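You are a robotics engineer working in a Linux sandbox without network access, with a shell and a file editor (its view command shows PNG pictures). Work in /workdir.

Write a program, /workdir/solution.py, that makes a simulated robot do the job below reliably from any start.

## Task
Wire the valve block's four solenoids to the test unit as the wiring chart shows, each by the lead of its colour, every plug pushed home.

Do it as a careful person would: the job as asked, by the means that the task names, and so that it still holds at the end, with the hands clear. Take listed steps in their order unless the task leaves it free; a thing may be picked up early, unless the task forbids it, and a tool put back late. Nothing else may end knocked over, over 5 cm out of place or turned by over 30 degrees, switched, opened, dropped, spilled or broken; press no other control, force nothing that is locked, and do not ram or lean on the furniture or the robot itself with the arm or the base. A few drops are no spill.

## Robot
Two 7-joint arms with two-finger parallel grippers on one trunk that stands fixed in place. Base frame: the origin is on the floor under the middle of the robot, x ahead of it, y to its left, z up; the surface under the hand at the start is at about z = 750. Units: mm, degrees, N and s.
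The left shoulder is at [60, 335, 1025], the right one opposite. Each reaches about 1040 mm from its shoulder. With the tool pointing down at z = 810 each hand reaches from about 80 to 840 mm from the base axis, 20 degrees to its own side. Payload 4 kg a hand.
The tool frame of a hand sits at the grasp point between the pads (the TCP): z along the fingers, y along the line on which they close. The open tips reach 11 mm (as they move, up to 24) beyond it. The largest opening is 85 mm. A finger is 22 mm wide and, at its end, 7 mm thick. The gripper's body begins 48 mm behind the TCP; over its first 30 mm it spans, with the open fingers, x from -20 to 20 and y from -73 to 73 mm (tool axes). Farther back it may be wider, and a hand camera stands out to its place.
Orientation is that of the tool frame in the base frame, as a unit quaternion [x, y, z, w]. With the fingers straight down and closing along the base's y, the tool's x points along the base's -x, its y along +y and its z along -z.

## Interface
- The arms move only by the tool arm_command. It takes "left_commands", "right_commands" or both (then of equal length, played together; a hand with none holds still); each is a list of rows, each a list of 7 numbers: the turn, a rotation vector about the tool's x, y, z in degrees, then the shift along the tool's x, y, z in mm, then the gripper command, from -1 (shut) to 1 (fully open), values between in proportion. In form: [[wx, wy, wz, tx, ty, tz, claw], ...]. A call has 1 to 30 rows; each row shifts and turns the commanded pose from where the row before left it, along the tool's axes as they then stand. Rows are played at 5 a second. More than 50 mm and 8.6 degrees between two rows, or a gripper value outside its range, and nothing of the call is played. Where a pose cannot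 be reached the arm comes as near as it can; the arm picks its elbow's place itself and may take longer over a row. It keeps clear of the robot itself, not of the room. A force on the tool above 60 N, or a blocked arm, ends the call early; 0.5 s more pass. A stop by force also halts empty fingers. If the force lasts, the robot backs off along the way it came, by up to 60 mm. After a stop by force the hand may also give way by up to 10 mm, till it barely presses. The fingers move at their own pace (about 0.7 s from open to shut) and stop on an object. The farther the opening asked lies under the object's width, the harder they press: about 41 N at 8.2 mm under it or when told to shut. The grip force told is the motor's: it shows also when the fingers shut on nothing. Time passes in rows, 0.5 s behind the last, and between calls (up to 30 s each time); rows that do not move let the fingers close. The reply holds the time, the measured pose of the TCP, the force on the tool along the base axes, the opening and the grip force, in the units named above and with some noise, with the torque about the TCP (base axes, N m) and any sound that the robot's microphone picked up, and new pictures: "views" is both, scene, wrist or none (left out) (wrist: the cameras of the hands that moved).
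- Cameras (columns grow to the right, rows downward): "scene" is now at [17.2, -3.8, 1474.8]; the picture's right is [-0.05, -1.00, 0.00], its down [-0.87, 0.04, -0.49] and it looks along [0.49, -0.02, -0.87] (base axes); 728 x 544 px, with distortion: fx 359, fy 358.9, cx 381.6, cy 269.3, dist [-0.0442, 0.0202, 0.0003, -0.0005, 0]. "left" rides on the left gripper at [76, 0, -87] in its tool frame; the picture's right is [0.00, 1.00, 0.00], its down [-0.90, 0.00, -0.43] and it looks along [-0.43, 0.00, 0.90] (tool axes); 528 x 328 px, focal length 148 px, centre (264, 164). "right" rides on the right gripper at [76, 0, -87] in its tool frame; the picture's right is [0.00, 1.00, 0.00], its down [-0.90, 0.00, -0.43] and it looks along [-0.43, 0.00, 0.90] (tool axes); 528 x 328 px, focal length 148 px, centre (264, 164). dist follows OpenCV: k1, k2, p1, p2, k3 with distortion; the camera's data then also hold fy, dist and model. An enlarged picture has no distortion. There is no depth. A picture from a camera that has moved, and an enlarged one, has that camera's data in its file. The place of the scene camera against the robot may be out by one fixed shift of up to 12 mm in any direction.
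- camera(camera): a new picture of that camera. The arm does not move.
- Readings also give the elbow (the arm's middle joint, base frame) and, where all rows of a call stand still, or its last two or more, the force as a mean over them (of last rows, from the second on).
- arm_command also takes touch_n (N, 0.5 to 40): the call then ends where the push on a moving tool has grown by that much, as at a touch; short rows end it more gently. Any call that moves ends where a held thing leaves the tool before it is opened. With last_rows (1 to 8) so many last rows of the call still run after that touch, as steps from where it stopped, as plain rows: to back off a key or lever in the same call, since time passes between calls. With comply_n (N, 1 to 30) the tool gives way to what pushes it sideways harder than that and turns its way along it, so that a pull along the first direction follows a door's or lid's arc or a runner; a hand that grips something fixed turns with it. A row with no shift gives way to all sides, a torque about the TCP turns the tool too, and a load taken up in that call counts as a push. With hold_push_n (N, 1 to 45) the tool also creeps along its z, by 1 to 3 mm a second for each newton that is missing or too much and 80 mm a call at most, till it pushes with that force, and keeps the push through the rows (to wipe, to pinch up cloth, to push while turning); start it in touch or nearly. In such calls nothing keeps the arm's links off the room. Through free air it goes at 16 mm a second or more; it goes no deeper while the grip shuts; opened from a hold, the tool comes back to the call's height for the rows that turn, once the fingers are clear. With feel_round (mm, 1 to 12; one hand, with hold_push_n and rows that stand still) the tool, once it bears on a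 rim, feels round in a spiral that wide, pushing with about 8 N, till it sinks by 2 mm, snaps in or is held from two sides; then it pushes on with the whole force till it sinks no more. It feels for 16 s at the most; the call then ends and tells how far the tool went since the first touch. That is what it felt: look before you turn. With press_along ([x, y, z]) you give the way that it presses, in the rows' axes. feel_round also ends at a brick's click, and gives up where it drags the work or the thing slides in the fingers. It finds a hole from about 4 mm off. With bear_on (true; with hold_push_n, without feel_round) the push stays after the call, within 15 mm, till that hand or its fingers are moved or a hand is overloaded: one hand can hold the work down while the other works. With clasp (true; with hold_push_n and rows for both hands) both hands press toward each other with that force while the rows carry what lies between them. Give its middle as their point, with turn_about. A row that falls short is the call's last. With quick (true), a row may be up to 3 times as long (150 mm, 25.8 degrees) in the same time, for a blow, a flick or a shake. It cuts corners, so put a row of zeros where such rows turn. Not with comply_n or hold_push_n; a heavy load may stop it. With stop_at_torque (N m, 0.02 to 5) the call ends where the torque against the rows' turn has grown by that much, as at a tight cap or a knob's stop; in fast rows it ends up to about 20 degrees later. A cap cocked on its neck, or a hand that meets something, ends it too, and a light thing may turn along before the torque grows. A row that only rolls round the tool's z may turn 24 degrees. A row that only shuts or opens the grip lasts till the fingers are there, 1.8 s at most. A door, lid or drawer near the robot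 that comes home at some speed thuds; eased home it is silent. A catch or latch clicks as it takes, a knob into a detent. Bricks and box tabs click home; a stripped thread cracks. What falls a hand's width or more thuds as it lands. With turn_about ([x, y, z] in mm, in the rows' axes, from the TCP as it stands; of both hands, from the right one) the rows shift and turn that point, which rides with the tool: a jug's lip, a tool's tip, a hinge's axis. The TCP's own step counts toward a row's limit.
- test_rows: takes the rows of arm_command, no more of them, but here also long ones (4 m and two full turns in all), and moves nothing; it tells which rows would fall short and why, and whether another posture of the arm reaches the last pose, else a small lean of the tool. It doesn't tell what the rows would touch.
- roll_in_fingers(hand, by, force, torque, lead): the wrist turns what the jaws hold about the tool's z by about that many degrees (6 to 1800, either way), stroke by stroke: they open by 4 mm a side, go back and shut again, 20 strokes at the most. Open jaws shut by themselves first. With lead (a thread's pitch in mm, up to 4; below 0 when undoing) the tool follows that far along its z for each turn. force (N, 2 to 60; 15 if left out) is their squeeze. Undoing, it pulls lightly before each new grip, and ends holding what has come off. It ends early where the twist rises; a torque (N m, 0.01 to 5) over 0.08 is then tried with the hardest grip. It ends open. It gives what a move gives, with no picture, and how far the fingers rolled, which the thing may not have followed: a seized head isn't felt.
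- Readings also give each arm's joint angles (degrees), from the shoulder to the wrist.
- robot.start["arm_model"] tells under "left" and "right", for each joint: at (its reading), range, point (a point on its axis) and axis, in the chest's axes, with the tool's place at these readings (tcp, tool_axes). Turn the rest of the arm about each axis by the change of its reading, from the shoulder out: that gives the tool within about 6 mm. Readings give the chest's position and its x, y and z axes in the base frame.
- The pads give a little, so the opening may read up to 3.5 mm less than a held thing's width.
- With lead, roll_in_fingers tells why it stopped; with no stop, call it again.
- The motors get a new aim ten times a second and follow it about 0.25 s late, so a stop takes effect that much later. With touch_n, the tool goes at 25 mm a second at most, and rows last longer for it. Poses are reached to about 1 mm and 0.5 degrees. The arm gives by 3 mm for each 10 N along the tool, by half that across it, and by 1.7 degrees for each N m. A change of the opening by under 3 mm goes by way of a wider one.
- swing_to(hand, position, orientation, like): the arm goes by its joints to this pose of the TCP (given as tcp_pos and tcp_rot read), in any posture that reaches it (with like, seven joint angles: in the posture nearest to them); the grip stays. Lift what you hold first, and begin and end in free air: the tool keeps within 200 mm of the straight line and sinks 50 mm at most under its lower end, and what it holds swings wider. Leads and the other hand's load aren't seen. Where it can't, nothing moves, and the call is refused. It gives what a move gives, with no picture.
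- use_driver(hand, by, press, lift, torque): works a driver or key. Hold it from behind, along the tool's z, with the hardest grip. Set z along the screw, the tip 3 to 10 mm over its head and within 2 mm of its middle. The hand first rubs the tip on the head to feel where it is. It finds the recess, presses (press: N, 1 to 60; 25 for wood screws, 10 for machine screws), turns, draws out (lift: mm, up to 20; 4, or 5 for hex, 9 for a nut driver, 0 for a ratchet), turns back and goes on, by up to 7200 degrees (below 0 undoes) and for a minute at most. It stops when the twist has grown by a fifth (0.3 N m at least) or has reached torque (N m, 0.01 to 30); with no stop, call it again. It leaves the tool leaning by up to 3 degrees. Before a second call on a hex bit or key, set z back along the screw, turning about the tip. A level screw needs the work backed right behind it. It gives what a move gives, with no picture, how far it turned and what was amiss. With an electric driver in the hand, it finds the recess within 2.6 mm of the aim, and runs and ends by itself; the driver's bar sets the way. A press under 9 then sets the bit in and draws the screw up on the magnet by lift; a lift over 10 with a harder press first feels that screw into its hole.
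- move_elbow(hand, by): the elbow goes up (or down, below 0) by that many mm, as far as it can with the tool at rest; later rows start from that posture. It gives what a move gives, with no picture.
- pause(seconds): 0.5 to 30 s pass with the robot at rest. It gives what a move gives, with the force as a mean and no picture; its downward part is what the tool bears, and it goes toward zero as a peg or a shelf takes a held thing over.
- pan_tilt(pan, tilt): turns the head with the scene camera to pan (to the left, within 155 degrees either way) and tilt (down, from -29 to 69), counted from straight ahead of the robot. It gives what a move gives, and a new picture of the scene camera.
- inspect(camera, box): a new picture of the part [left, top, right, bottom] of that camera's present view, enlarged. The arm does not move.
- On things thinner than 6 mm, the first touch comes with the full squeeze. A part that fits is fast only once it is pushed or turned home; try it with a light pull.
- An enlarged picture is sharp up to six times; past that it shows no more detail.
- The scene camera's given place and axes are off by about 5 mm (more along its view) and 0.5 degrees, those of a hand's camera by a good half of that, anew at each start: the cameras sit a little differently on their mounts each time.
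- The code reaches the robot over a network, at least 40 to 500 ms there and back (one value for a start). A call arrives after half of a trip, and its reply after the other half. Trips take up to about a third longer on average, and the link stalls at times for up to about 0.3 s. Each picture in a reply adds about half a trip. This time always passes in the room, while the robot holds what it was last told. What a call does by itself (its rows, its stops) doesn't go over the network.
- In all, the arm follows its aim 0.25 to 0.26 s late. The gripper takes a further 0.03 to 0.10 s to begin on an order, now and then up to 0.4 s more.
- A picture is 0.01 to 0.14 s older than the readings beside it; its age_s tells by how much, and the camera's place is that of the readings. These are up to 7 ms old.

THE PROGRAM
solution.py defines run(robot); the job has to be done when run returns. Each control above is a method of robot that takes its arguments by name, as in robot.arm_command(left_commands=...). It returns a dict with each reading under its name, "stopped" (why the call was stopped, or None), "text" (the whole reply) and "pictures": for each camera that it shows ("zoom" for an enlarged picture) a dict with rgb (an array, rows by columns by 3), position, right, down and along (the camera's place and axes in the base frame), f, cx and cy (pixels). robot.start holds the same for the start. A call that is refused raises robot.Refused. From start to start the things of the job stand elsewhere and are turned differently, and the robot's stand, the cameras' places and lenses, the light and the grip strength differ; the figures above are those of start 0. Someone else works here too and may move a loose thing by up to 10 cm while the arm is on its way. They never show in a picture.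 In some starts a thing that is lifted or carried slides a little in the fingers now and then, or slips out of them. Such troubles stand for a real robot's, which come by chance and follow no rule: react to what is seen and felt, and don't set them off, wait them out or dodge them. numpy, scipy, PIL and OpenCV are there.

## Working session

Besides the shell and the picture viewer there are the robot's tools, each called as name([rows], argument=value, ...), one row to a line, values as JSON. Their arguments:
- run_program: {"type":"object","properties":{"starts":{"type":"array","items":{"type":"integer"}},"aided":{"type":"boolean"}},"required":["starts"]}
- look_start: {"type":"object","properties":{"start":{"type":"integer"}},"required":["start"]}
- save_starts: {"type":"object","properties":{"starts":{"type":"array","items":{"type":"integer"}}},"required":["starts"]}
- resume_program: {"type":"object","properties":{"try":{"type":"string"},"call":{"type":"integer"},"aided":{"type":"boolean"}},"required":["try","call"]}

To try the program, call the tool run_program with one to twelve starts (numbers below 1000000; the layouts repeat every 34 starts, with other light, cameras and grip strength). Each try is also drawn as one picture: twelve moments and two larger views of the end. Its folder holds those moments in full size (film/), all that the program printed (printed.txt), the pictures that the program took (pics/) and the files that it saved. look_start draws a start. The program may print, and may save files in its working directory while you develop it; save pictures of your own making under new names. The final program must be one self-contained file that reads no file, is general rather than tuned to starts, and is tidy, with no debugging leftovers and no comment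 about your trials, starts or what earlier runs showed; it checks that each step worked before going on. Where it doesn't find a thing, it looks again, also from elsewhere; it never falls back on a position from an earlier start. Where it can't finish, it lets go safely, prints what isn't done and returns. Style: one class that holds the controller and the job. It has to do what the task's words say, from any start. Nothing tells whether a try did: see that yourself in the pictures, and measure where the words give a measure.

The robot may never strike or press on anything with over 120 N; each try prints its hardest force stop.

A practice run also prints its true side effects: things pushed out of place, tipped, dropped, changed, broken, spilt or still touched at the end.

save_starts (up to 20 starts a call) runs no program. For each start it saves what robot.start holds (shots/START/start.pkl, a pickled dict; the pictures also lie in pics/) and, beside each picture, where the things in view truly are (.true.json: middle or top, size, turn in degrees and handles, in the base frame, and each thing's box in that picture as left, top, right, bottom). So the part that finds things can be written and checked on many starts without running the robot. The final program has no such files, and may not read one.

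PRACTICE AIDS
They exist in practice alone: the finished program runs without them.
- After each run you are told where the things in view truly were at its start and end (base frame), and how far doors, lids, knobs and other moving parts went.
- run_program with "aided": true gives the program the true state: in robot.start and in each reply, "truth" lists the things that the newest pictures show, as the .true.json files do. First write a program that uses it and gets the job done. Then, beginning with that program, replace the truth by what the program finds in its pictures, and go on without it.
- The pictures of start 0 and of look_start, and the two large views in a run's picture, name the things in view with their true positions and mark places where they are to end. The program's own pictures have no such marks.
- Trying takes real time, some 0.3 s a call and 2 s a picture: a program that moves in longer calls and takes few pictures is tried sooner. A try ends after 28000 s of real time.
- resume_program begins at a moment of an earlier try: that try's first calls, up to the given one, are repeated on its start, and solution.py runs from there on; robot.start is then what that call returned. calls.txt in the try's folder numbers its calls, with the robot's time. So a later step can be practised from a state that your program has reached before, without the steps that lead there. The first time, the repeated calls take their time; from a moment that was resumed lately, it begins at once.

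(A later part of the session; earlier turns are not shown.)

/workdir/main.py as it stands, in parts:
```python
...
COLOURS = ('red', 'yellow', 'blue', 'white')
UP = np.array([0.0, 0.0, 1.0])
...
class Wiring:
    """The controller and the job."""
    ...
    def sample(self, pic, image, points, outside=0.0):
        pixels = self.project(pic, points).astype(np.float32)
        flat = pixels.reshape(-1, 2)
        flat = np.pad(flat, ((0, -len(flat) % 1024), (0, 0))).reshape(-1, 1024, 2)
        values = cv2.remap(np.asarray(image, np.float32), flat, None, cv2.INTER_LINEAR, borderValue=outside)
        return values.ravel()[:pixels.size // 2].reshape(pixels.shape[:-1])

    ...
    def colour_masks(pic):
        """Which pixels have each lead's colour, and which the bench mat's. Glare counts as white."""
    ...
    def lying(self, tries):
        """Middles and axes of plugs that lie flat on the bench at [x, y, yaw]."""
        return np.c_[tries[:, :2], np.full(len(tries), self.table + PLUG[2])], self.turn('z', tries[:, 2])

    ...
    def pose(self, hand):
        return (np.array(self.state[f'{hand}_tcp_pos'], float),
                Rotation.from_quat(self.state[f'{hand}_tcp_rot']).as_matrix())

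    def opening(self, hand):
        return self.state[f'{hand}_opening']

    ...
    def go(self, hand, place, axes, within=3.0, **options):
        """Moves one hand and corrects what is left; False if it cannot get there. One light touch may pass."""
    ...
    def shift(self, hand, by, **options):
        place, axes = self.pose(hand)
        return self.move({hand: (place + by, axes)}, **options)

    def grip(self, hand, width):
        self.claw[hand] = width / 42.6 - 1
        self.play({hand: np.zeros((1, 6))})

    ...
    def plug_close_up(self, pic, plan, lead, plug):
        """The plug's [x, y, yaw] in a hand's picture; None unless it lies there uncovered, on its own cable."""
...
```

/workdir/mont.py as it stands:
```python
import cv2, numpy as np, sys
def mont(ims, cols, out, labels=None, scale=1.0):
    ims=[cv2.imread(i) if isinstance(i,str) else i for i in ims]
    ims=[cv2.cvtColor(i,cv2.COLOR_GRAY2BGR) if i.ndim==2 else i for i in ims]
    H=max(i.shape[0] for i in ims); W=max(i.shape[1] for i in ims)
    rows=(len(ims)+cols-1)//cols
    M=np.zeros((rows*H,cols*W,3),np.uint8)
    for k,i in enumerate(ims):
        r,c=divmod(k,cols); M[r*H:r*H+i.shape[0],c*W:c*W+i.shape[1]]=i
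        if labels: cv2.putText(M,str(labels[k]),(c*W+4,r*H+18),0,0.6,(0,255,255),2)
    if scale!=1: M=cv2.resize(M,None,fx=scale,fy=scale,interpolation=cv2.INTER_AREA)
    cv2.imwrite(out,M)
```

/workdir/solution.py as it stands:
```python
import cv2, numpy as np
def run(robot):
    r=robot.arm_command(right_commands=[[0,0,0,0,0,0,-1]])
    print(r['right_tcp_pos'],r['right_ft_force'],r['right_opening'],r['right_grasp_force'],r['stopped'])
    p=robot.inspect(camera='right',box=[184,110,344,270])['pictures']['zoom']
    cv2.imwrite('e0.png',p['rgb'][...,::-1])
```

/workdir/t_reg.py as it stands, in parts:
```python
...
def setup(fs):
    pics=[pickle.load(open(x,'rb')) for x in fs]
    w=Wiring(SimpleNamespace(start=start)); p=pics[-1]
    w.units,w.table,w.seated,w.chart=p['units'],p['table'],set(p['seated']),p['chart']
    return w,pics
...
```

View /workdir/v/b.png

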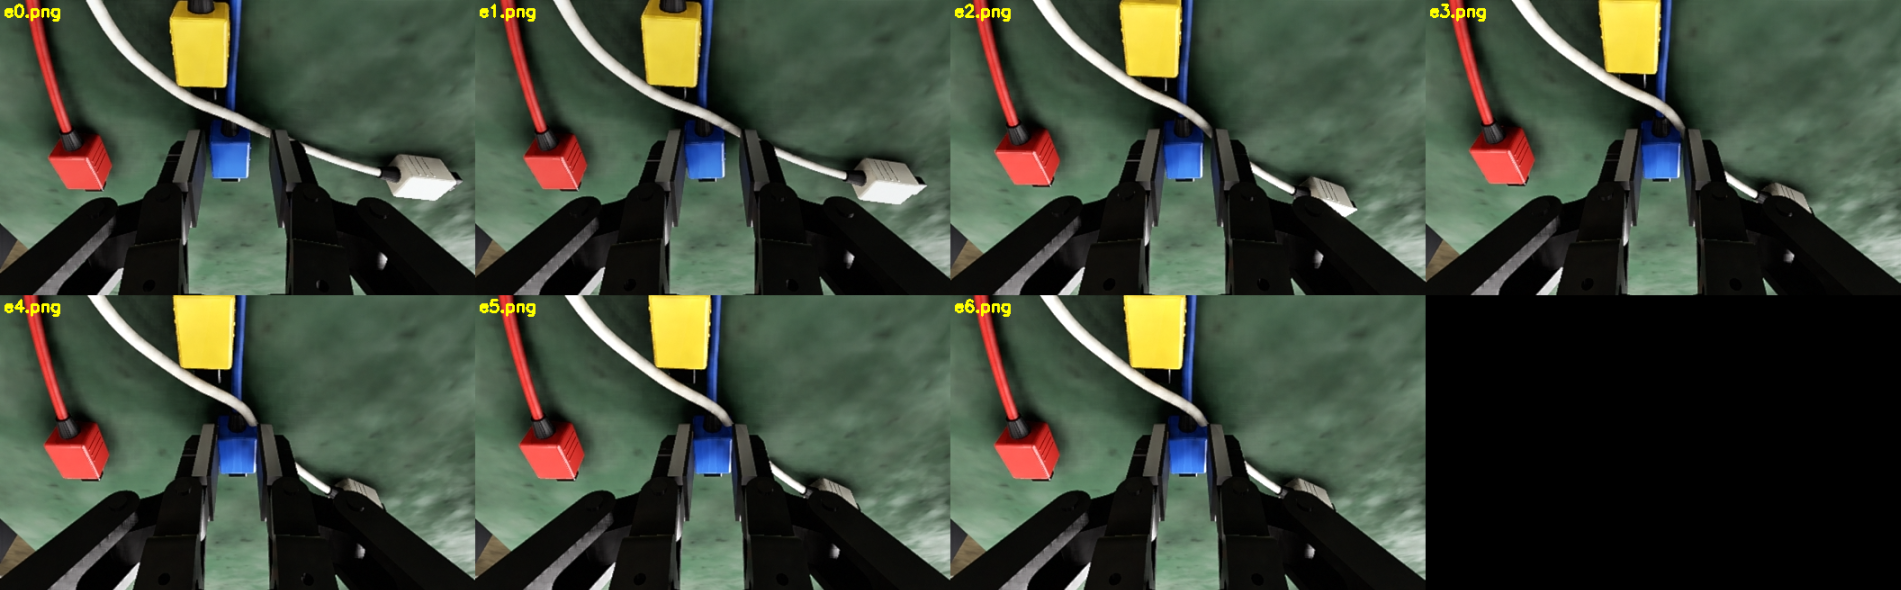

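resume_program(try="014_start82", call=148)

```text
start 82: the program ran to its end; ended at 284 s after 2 calls; force stops 0; side effects: blue lead b is still touched; white lead is still touched; picture: runs/016_start82/film.png
truly, at the start (base frame, mm): red lead middle [329.0, -65.0, 754.0]; red plug middle [382.0, 160.0, 758.0], turned -30.0 degrees; red plug middle [349.0, -306.0, 758.0], turned -180.0 degrees; yellow lead middle [343.0, 67.0, 753.0]; yellow plug middle [301.0, 294.0, 758.0], turned -6.0 degrees; yellow plug middle [411.0, -158.0, 758.0], turned -180.0 degrees; blue lead middle [430.0, 36.0, 753.0]; blue plug middle [399.0, 282.0, 758.0], turned 7.0 degrees; blue plug middle [460.0, -210.0, 758.0], turned -173.0 degrees; white lead middle [570.0, -87.0, 753.0]; white plug middle [530.0, 158.0, 758.0], turned 9.0 degrees; white plug middle [610.0, -332.0, 758.0], turned -171.0 degrees
truly, at the end (base frame, mm): red lead middle [412.0, 13.0, 762.0]; red plug middle [572.0, 162.0, 792.0], turned -90.0 degrees; red plug middle [345.0, -219.0, 758.0], turned 180.0 degrees; yellow lead middle [421.0, 53.0, 762.0]; yellow plug middle [572.0, 114.0, 792.0], turned -90.0 degrees; yellow plug middle [413.0, -152.0, 760.0], turned 177.0 degrees; blue lead middle [409.0, 33.0, 753.0]; blue plug middle [400.0, 281.0, 758.0], turned 7.0 degrees; blue plug middle [422.0, -215.0, 758.0], turned -178.0 degrees; white lead middle [430.0, -85.0, 765.0]; white plug middle [572.0, 18.0, 792.0], turned -90.0 degrees; white plug middle [491.0, -273.0, 758.0], turned -132.0 degrees; pinion washer middle [425.0, 470.0, 762.0], turned -90.0 degrees; pinion washer middle [425.0, 530.0, 762.0], turned -90.0 degrees; pin cap middle [370.0, 470.0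, 755.0], turned -90.0 degrees; pin cap middle [370.0, 530.0, 755.0], turned -90.0 degrees
[422.1, -206.7, 780.7] [0.6, -1.1, 0.3] 17.8 20.4 None
```

```bash
cd /workdir && cat > e_tail.py <<'E'


def run(robot):
    w=Wiring(robot); hand='right'; rng=np.random.default_rng(SEED)
    p0,a0=w.pose(hand); out=[]
    for k in range(40):
        w.claw[hand]=30/42.6-1
        p=p0+a0[:,1]*rng.uniform(-2.5,2.5)+UP*rng.uniform(-2.0,1.0)+np.array([0,1,0])*rng.uniform(-1,5)
        if k: w.go(hand,p+UP*22,a0,within=2); w.go(hand,p,a0,within=1,touch_n=4)
        for wd in STAGES:
            w.grip(hand,wd)
            if w.state['stopped']: break
        out.append(f"{w.opening(hand):.0f}/{np.linalg.norm(w.state['right_ft_force']):.0f}")
        if w.state['stopped']: print(k,w.state['stopped'],p-p0); break
        if k%8==0: cv2.imwrite(f'e{k//8}.png',robot.inspect(camera='right',box=[184,110,344,270])['pictures']['zoom']['rgb'][...,::-1])
        w.grip(hand,30); w.shift(hand,UP*22)
    print(*out)
E
(cat main.py; echo "SEED=1; STAGES=(0,)"; cat e_tail.py) > solution.py
```

```text
(no output)
```

resume_program(try="014_start82", call=148)

```text
start 82: the program ran to its end; ended at 552 s after 235 calls; force stops 0; side effects: none; picture: runs/017_start82/film.png
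truly, at the start (base frame, mm): red lead middle [329.0, -65.0, 754.0]; red plug middle [382.0, 160.0, 758.0], turned -30.0 degrees; red plug middle [349.0, -306.0, 758.0], turned -180.0 degrees; yellow lead middle [343.0, 67.0, 753.0]; yellow plug middle [301.0, 294.0, 758.0], turned -6.0 degrees; yellow plug middle [411.0, -158.0, 758.0], turned -180.0 degrees; blue lead middle [430.0, 36.0, 753.0]; blue plug middle [399.0, 282.0, 758.0], turned 7.0 degrees; blue plug middle [460.0, -210.0, 758.0], turned -173.0 degrees; white lead middle [570.0, -87.0, 753.0]; white plug middle [530.0, 158.0, 758.0], turned 9.0 degrees; white plug middle [610.0, -332.0, 758.0], turned -171.0 degrees
truly, at the end (base frame, mm): red lead middle [409.0, 17.0, 762.0]; red plug middle [572.0, 162.0, 792.0], turned -89.0 degrees; red plug middle [344.0, -214.0, 758.0], turned -179.0 degrees; yellow lead middle [418.0, 57.0, 761.0]; yellow plug middle [572.0, 114.0, 792.0], turned -91.0 degrees; yellow plug middle [418.0, -148.0, 758.0], turned -163.0 degrees; blue lead middle [421.0, -3.0, 753.0]; blue plug middle [401.0, 245.0, 758.0], turned 7.0 degrees; blue plug middle [414.0, -249.0, 758.0], turned 173.0 degrees; white lead middle [428.0, -80.0, 763.0]; white plug middle [572.0, 18.0, 792.0], turned -90.0 degrees; white plug middle [461.0, -289.0, 758.0], turned -148.0 degrees; pinion washer middle [425.0, 470.0, 762.0], turned -90.0 degrees; pinion washer middle [425.0, 530.0, 762.0], turned -90.0 degrees; pin cap middle [370.0, 470.0, 755.0], turned -90.0 degrees; pin cap middle [370.0, 530.0, 755.0], turned -90.0 degrees
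18/1 18/1 19/1 18/1 18/0 18/1 18/1 18/1 18/0 18/1 18/2 18/2 18/1 18/1 18/1 18/0 18/1 18/1 18/1 18/0 7/1 3/2 3/1 3/1 3/1 3/1 3/1 3/1 4/1 3/0 3/1 3/1 3/1 3/1 4/1 3/1 3/1 3/1 3/1 3/1
```

```bash
cd /workdir && cat > t_zone.py <<'E'
from t_reg import *
from mont import mont
def onep(a):
    f,c,plug,spin,after=a
    w,(pic,)=setup([f]); lead=SimpleNamespace(colour=c)
    r=w.plug_close_up(pic,{'leads':[]},lead,plug); masks=w.colour_masks(pic)
    if r is None: return None
    (m,),(ax,)=w.lying(r[None])
    def share(al,ac,z):
        A,C=np.meshgrid(al,ac); P=m+np.stack([A,C,0*A+z],-1)@ax.T
        return max(w.sample(pic,masks[k],P).sum() for k in COLOURS if k!=c)
    ac=np.r_[-22:-10,11:23.]
    z=share(np.arange(-15,12.),ac,-4) if not spin else share(np.r_[-25:-15,16:26.],np.arange(-12,13.),0)*(0 if c!='white' and False else 1)
    if z<12: return 0
    g=np.mgrid[50:-50:200j,50:-50:200j]; P=m+np.stack([g[0],g[1],0*g[0]],-1)@ax.T
    im=np.stack([w.sample(pic,pic['rgb'][...,k],P) for k in (2,1,0)],-1).astype(np.uint8)
    return im,f"{f[5:8]}:{f.split('start')[1][:2]}:{f.split('/')[2][1:4]}{'E'*(spin!=0)} {after}"
if __name__=='__main__':
    A=[]
    for D in sorted(sum((glob.glob(p) for p in sys.argv[1].split(',')),[])):
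        if D.endswith('012_start51'): continue
        T=open(D+'/log.txt').read()
        for m in re.finditer(r'PICK \w+ (\w+) \d \[([^]]*)\] \(([-\d.]+).*\n(?:   #.*\n)*   pic (\w+)',T):
            rest=T[m.end():].split('SURVEY')[0]
            A.append((f'{D}/{m[4]}.pkl',m[1],np.array(m[2].split(),float),float(m[3]),'F'*('PICK FAILED' in rest)+'C'*('CARRY FAILED' in rest)+'I'*('INSERT False' in rest)))
    with Pool(2) as P: R=P.map(onep,A)
    H=[r for r in R if r]; print(len(A),len(H))
    mont([h[0] for h in H],10,'v/b.png',[h[1] for h in H],0.95)
E
OMP_NUM_THREADS=1 python t_zone.py 'runs/01[1-4]*'
```

```text
351 55
```

View /workdir/v/b.png

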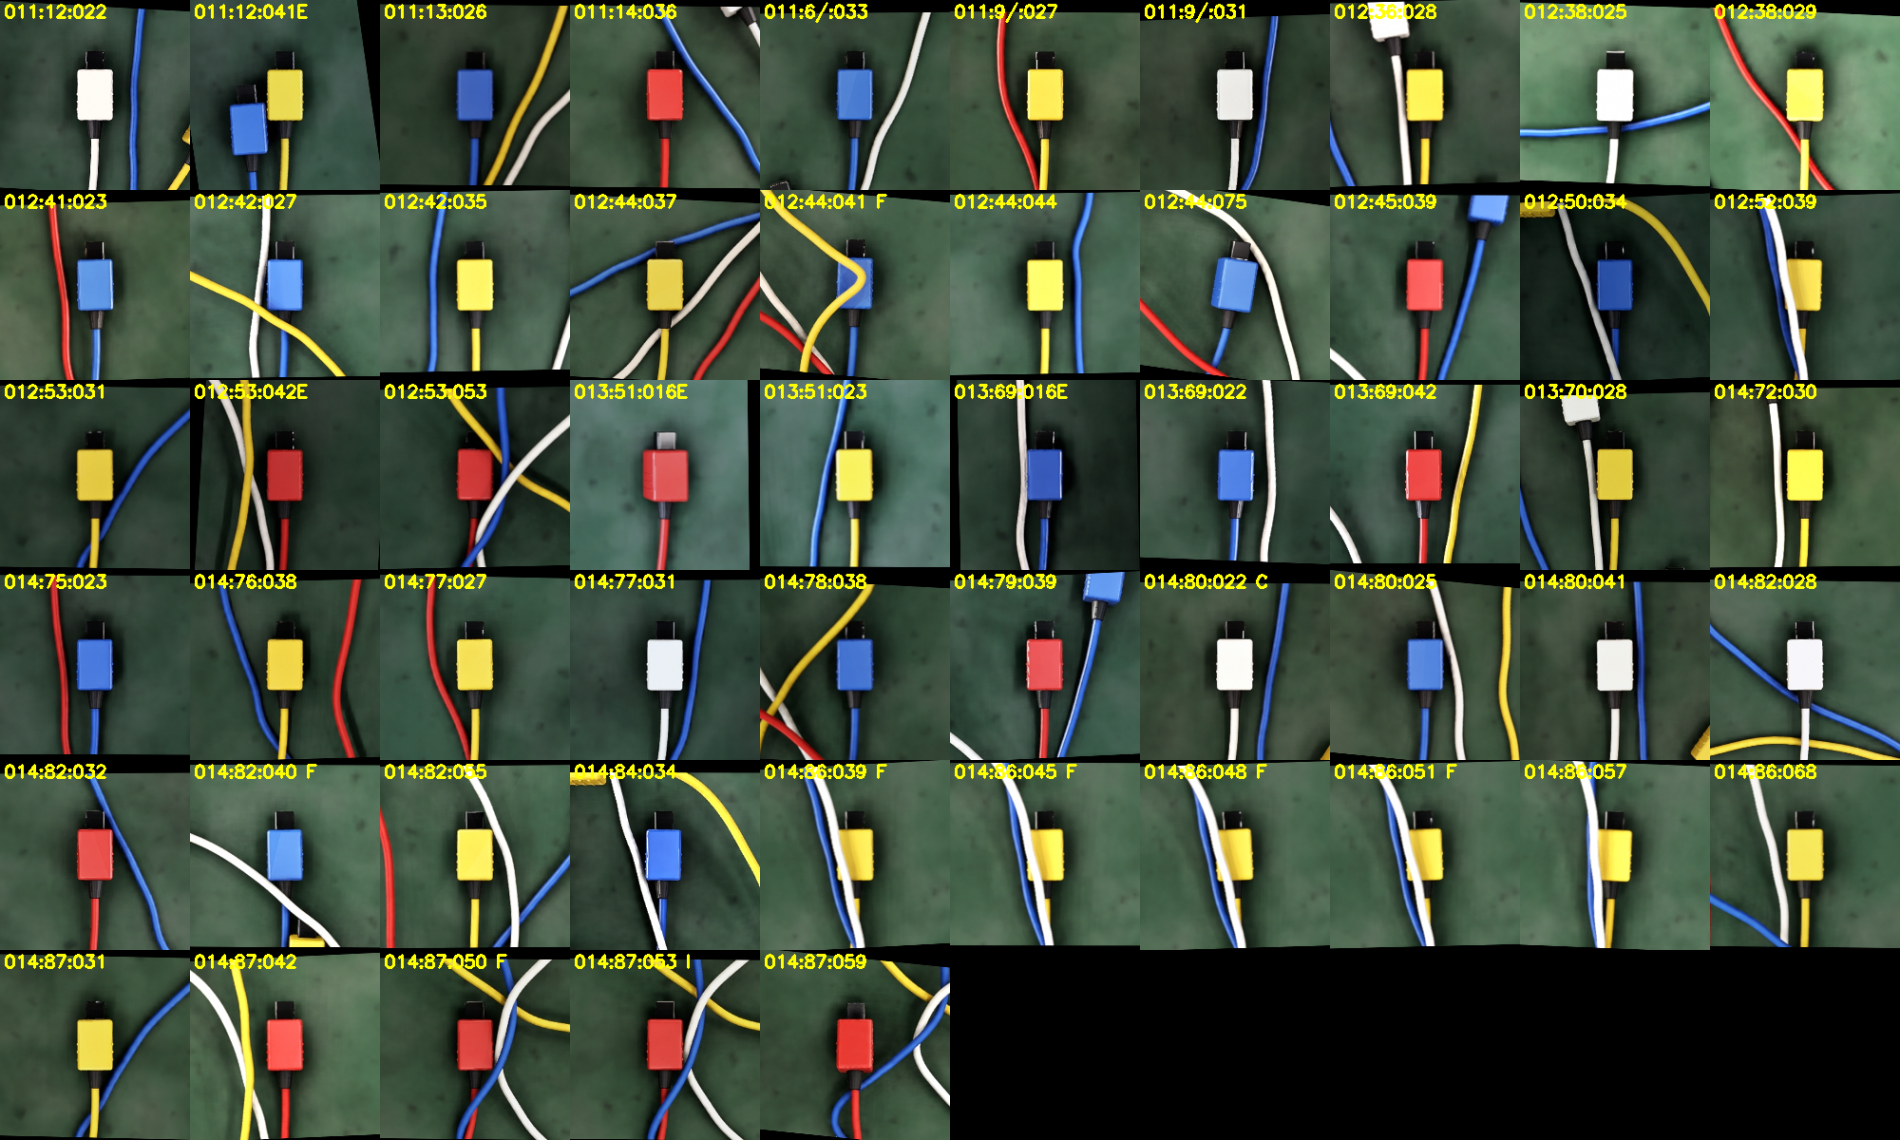

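```bash
cd /workdir && python - <<'E'
from mont import mont; import glob,re
fs=[]
for r,n in (('014_start87',9),('014_start86',7)): fs+=sorted(glob.glob(f'runs/{r}/plan*.png'))[:n]
mont(fs,4,'v/b.png',[f[14:16]+f[-8:-4] for f in fs],0.62)
for r,n in (('014_start87',9),('014_start86',7)):
    for blk in open(f'runs/{r}/log.txt').read().split('SURVEY')[1:n+1]:
        print(r[-2:],blk.split()[1][4:],' '.join(f"{m[1][0]}{m[2]}:"+m[3].replace("'",'').replace(', ',' ').replace('(','').replace(')','') for m in re.finditer(r'  opt (\w+) (\d) \[(.*)\]',blk)))
E
```

```text
87 015 r0:-0.2 plug r1:6.5 plug y0:2.2 plug y1:-0.2 plug b0:1.8 plug b1:0.5 plug w0:1.6 plug w1:-2.0 lay_
87 018 r0:-0.2 plug r1:2.3 plug y0:2.2 plug y1:0.6 plug b0:1.8 plug b1:0.5 plug w0:1.6 plug w1:-0.2 plug 3.2 lay_
87 022 r0:4.8 plug r1:1.5 plug y0:2.2 plug y1:-0.2 plug b0:1.8 plug b1:0.5 plug w0:1.7 plug 2.0 lay_
87 026 r0:4.8 plug r1:1.5 plug y0:0.5 plug b0:2.2 plug b1:0.1 plug w0:0.9 plug 2.0 lay_
87 030 r0:4.8 plug r1:1.5 plug y0:0.5 plug b0:0.5 plug w0:0.9 plug 2.0 lay_
87 034 r0:4.8 plug r1:1.5 plug b0:0.5 plug w0:0.9 plug 2.0 lay_
87 038 r0:-0.6 draw r1:1.5 plug w0:0.9 plug 2.0 lay_
87 041 r0:0.6 draw r1:-0.2 plug 2.0 lay_ w0:1.3 plug 2.0 lay_
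87 045 r0:0.6 draw w0:0.5 plug 2.0 lay_
86 015 r0:6.1 plug r1:5.7 plug y0:12.8 plug y1:4.8 plug 2.0 lay_ b0:-2.0 lay_ b1:7.8 plug w0:1.5 plug 2.0 lay_ w1:-0.0 plug 2.0 lay_
86 018 r0:6.9 plug r1:5.7 plug y0:7.4 plug y1:5.2 plug 2.0 lay_ b0:0.2 plug b1:7.1 plug w0:0.7 plug 2.0 lay_ w1:-0.0 plug 2.0 lay_
86 022 r0:6.9 plug r1:5.7 plug y0:2.4 plug y1:3.0 draw b0:-0.2 plug b1:6.7 plug w0:1.3 plug 2.0 lay_
86 026 r0:6.1 plug r1:5.7 plug y0:2.0 plug y1:3.0 draw b1:5.5 plug w0:0.5 plug 2.0 lay_
86 030 r0:0.3 plug r1:5.7 plug y0:1.2 plug y1:4.8 plug 2.0 lay_ b1:5.5 plug 2.0 lay_
86 034 r1:5.5 plug y0:1.2 plug y1:4.8 plug 2.0 lay_ b1:5.5 plug 2.0 lay_
86 038 r1:5.5 plug y1:4.7 plug 2.0 lay_ b1:5.5 plug 2.0 lay_
```

View /workdir/v/b.png

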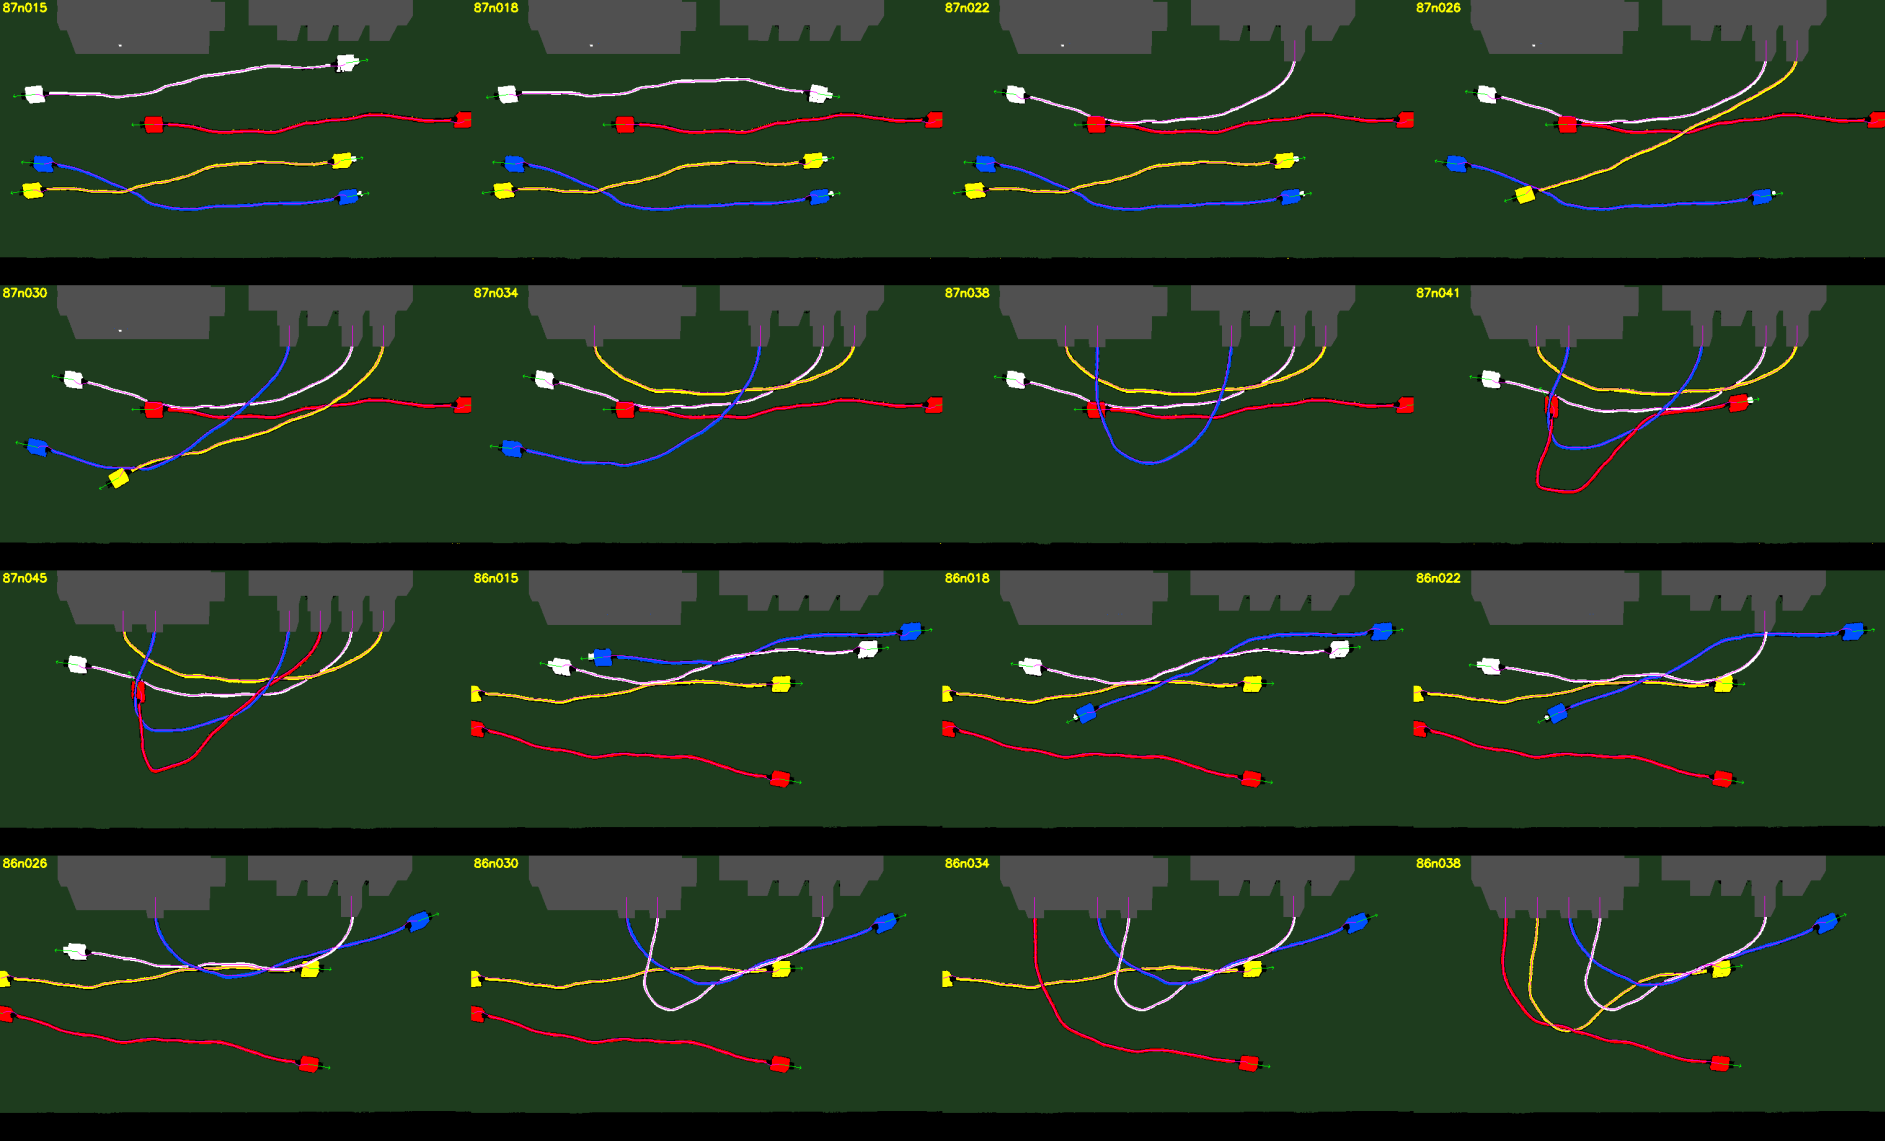

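```bash
cd /workdir && for r in 78 87; do grep -B14 'INSERT False' runs/014_start$r/log.txt | grep -v 'pic ' | sed 's/ j\[[^]]*\]//; s/ e1[0-9]*//; s/arm_c //; s/the force on the tool changed by as much as was asked/TOUCH/' | cut -c1-260; done; grep -A3 'INSERT False' runs/014_start87/log.txt | tail -2 | cut -c1-100; grep 'SURVEY' runs/014_start87/log.txt | tail -5 | cut -c1-170; grep -h 'hold_20 \[' runs/014_start87/log.txt | sed 's/ j\[[^]]*\]//' | cut -c1-150
```

```text
   #147 t295 r  [546.9, -331.0, 814.6] F[0.3, 0.2, 0.0] o17.8  
   #148 t296 r touch6 [539.8, -331.7, 810.7] F[0.5, -0.7, -0.1] o17.8  
   #149 t297 r  [549.6, -331.7, 811.9] F[0.4, 0.2, -0.6] o17.8  
   #150 t298 r  [550.5, -331.2, 811.3] F[0.5, 0.2, -1.0] o17.8  
   #151 t300 r  [550.1, -331.8, 812.4] F[-0.9, 0.8, -0.5] o17.8  
   #152 t301 r  [549.9, -331.6, 811.0] F[-0.9, 0.0, 0.0] o17.8  
   #153 t306 r hold_20 feel_6 [562.8, -331.3, 814.3] F[-0.8, -1.5, -0.3] o17.8 it sank and bears again, or is held from two sides ['the right tool went since the first touch: [5.9, 0.2, 4.4]']
   #154 t308 r  [547.4, -331.3, 813.6] F[-0.4, 0.9, -0.1] o17.8  
   #155 t310 r touch6 [540.4, -331.0, 811.5] F[0.1, 0.5, 0.6] o17.8  
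   #156 t311 r  [549.1, -331.8, 812.3] F[0.3, 0.1, -0.6] o17.8  
   #157 t312 r  [549.9, -330.8, 811.2] F[0.1, -0.2, -0.3] o17.8  
   #158 t313 r  [550.0, -331.7, 811.0] F[0.4, 0.5, 0.0] o17.8  
   #159 t318 r hold_20 feel_8 [562.8, -330.9, 814.3] F[-0.2, -0.4, 0.6] o17.8 it sank and bears again, or is held from two sides ['the right tool went since the first touch: [5.8, 0.7, 4.0]']
   #160 t320 r  [547.5, -330.4, 814.4] F[0.5, 0.1, -0.1] o17.8  
INSERT False off [-17.2   0.9   2.7]
   #251 t501 l hold_20 feel_4 [508.1, 162.3, 814.5] F[-2.8, -0.9, -3.0] o17.8 it sank and bears again, or is held from two sides ['the left tool went since the first touch: [8.1, -0.3, -0.1]', 'heard: snap']
   #252 t503 l  [492.3, 162.4, 814.4] F[0.7, 0.4, 0.4] o17.8  ['heard: pop']
   #253 t504 l touch6 [489.4, 163.3, 814.4] F[0.1, 0.4, -0.9] o17.8  
   #254 t505 l  [498.9, 163.4, 814.5] F[1.1, 0.4, -1.9] o17.8  
   #255 t506 l  [499.2, 163.3, 814.6] F[-2.2, 0.6, -1.0] o17.8  
   #256 t510 l hold_20 feel_6 [508.4, 162.5, 815.1] F[-1.3, -1.1, -1.1] o17.8 it sank and bears again, or is held from two sides ['the left tool went since the first touch: [8.2, -0.2, 0.4]', 'heard: snap']
   #257 t511 l  [492.7, 162.2, 814.3] F[-0.7, -0.3, -0.7] o17.8  ['heard: pop']
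   #258 t512 l touch6 [488.3, 163.5, 815.8] F[-1.0, 0.2, 0.3] o17.8  
   #259 t514 l  [499.4, 162.7, 814.4] F[-2.2, -2.0, 0.4] o17.8  
   #260 t515 l  [499.0, 163.2, 814.5] F[-1.6, -2.6, -2.4] o17.8  
   #261 t516 l  [499.0, 163.8, 814.8] F[-2.5, -3.0, -1.6] o17.8  
   #262 t517 l  [499.1, 163.5, 814.6] F[-3.5, -2.0, -1.7] o17.8  
   #263 t520 l hold_20 feel_8 [508.6, 162.0, 815.2] F[-2.3, -0.8, -0.4] o17.8 it sank and bears again, or is held from two sides ['the left tool went since the first touch: [9.3, -1.4, 0.6]', 'heard: snap']
   #264 t522 l  [492.5, 161.7, 814.9] F[0.5, -0.5, -0.3] o17.8  ['heard: pop']
INSERT False off [-20.9  -1.7  -0.2]
SPOT [404.  87.  42.]
   #266 t526 arm_c l touch5 [476.6, 161.2, 835.9] F[-0.2, -0.2, -0.9] o17.8 j[12, 31, -19, 115, 35, 
SURVEY #235 plan052 red L530 [414, 57, 17] - | yellow L540 - - | blue L550 - - | white L550 - - out [-1, -1, -2, -1, -1, -1, -2]
SURVEY #273 plan056 red L535 [417, 96, 96] - | yellow L540 - - | blue L545 - - | white L545 - - out [-1, -1, -1, -1, -1, -1, -2]
SURVEY #355 plan058 red L530 [418, 93, 8] - | yellow L540 - - | blue L545 - - | white L545 - - out [-2, -1, -1, -1, -2, -1, -2]
SURVEY #371 plan061 red L530 [396, 136, 40] - | yellow L540 - - | blue L540 - - | white L545 - - out [-2, -1, -1, -1, -2, -1, -2]
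SURVEY #393 plan065 red L540 - - | yellow L540 - - | blue L540 - - | white L545 - - out [-1, -2, -1, -1, -1, -2, -1, -2]
   #281 t560 arm_c l hold_20 [513.6, 66.3, 811.2] F[-19.5, 0.3, 5.8] o18.2 e1354  
   #294 t586 arm_c r hold_20 [514.7, -137.7, 811.1] F[-19.2, -1.5, 5.6] o18.0 e1354  
   #304 t607 arm_c r hold_20 [514.1, -185.8, 811.8] F[-20.4, -1.0, 6.5] o17.9 e1364  
   #315 t631 arm_c l hold_20 [512.8, 18.2, 811.5] F[-21.3, 1.2, 8.9] o18.1 e1338  
   #327 t655 arm_c r hold_20 [512.9, -233.6, 811.6] F[-20.5, -0.3, 6.6] o18.1 e1368  
   #338 t678 arm_c l hold_20 [513.7, 114.4, 811.3] F[-19.0, -0.8, 6.0] o17.8 e1363  
   #350 t703 arm_c r hold_20 [513.5, -281.8, 811.5] F[-19.3, 1.1, 6.4] o18.2 e1377  
```

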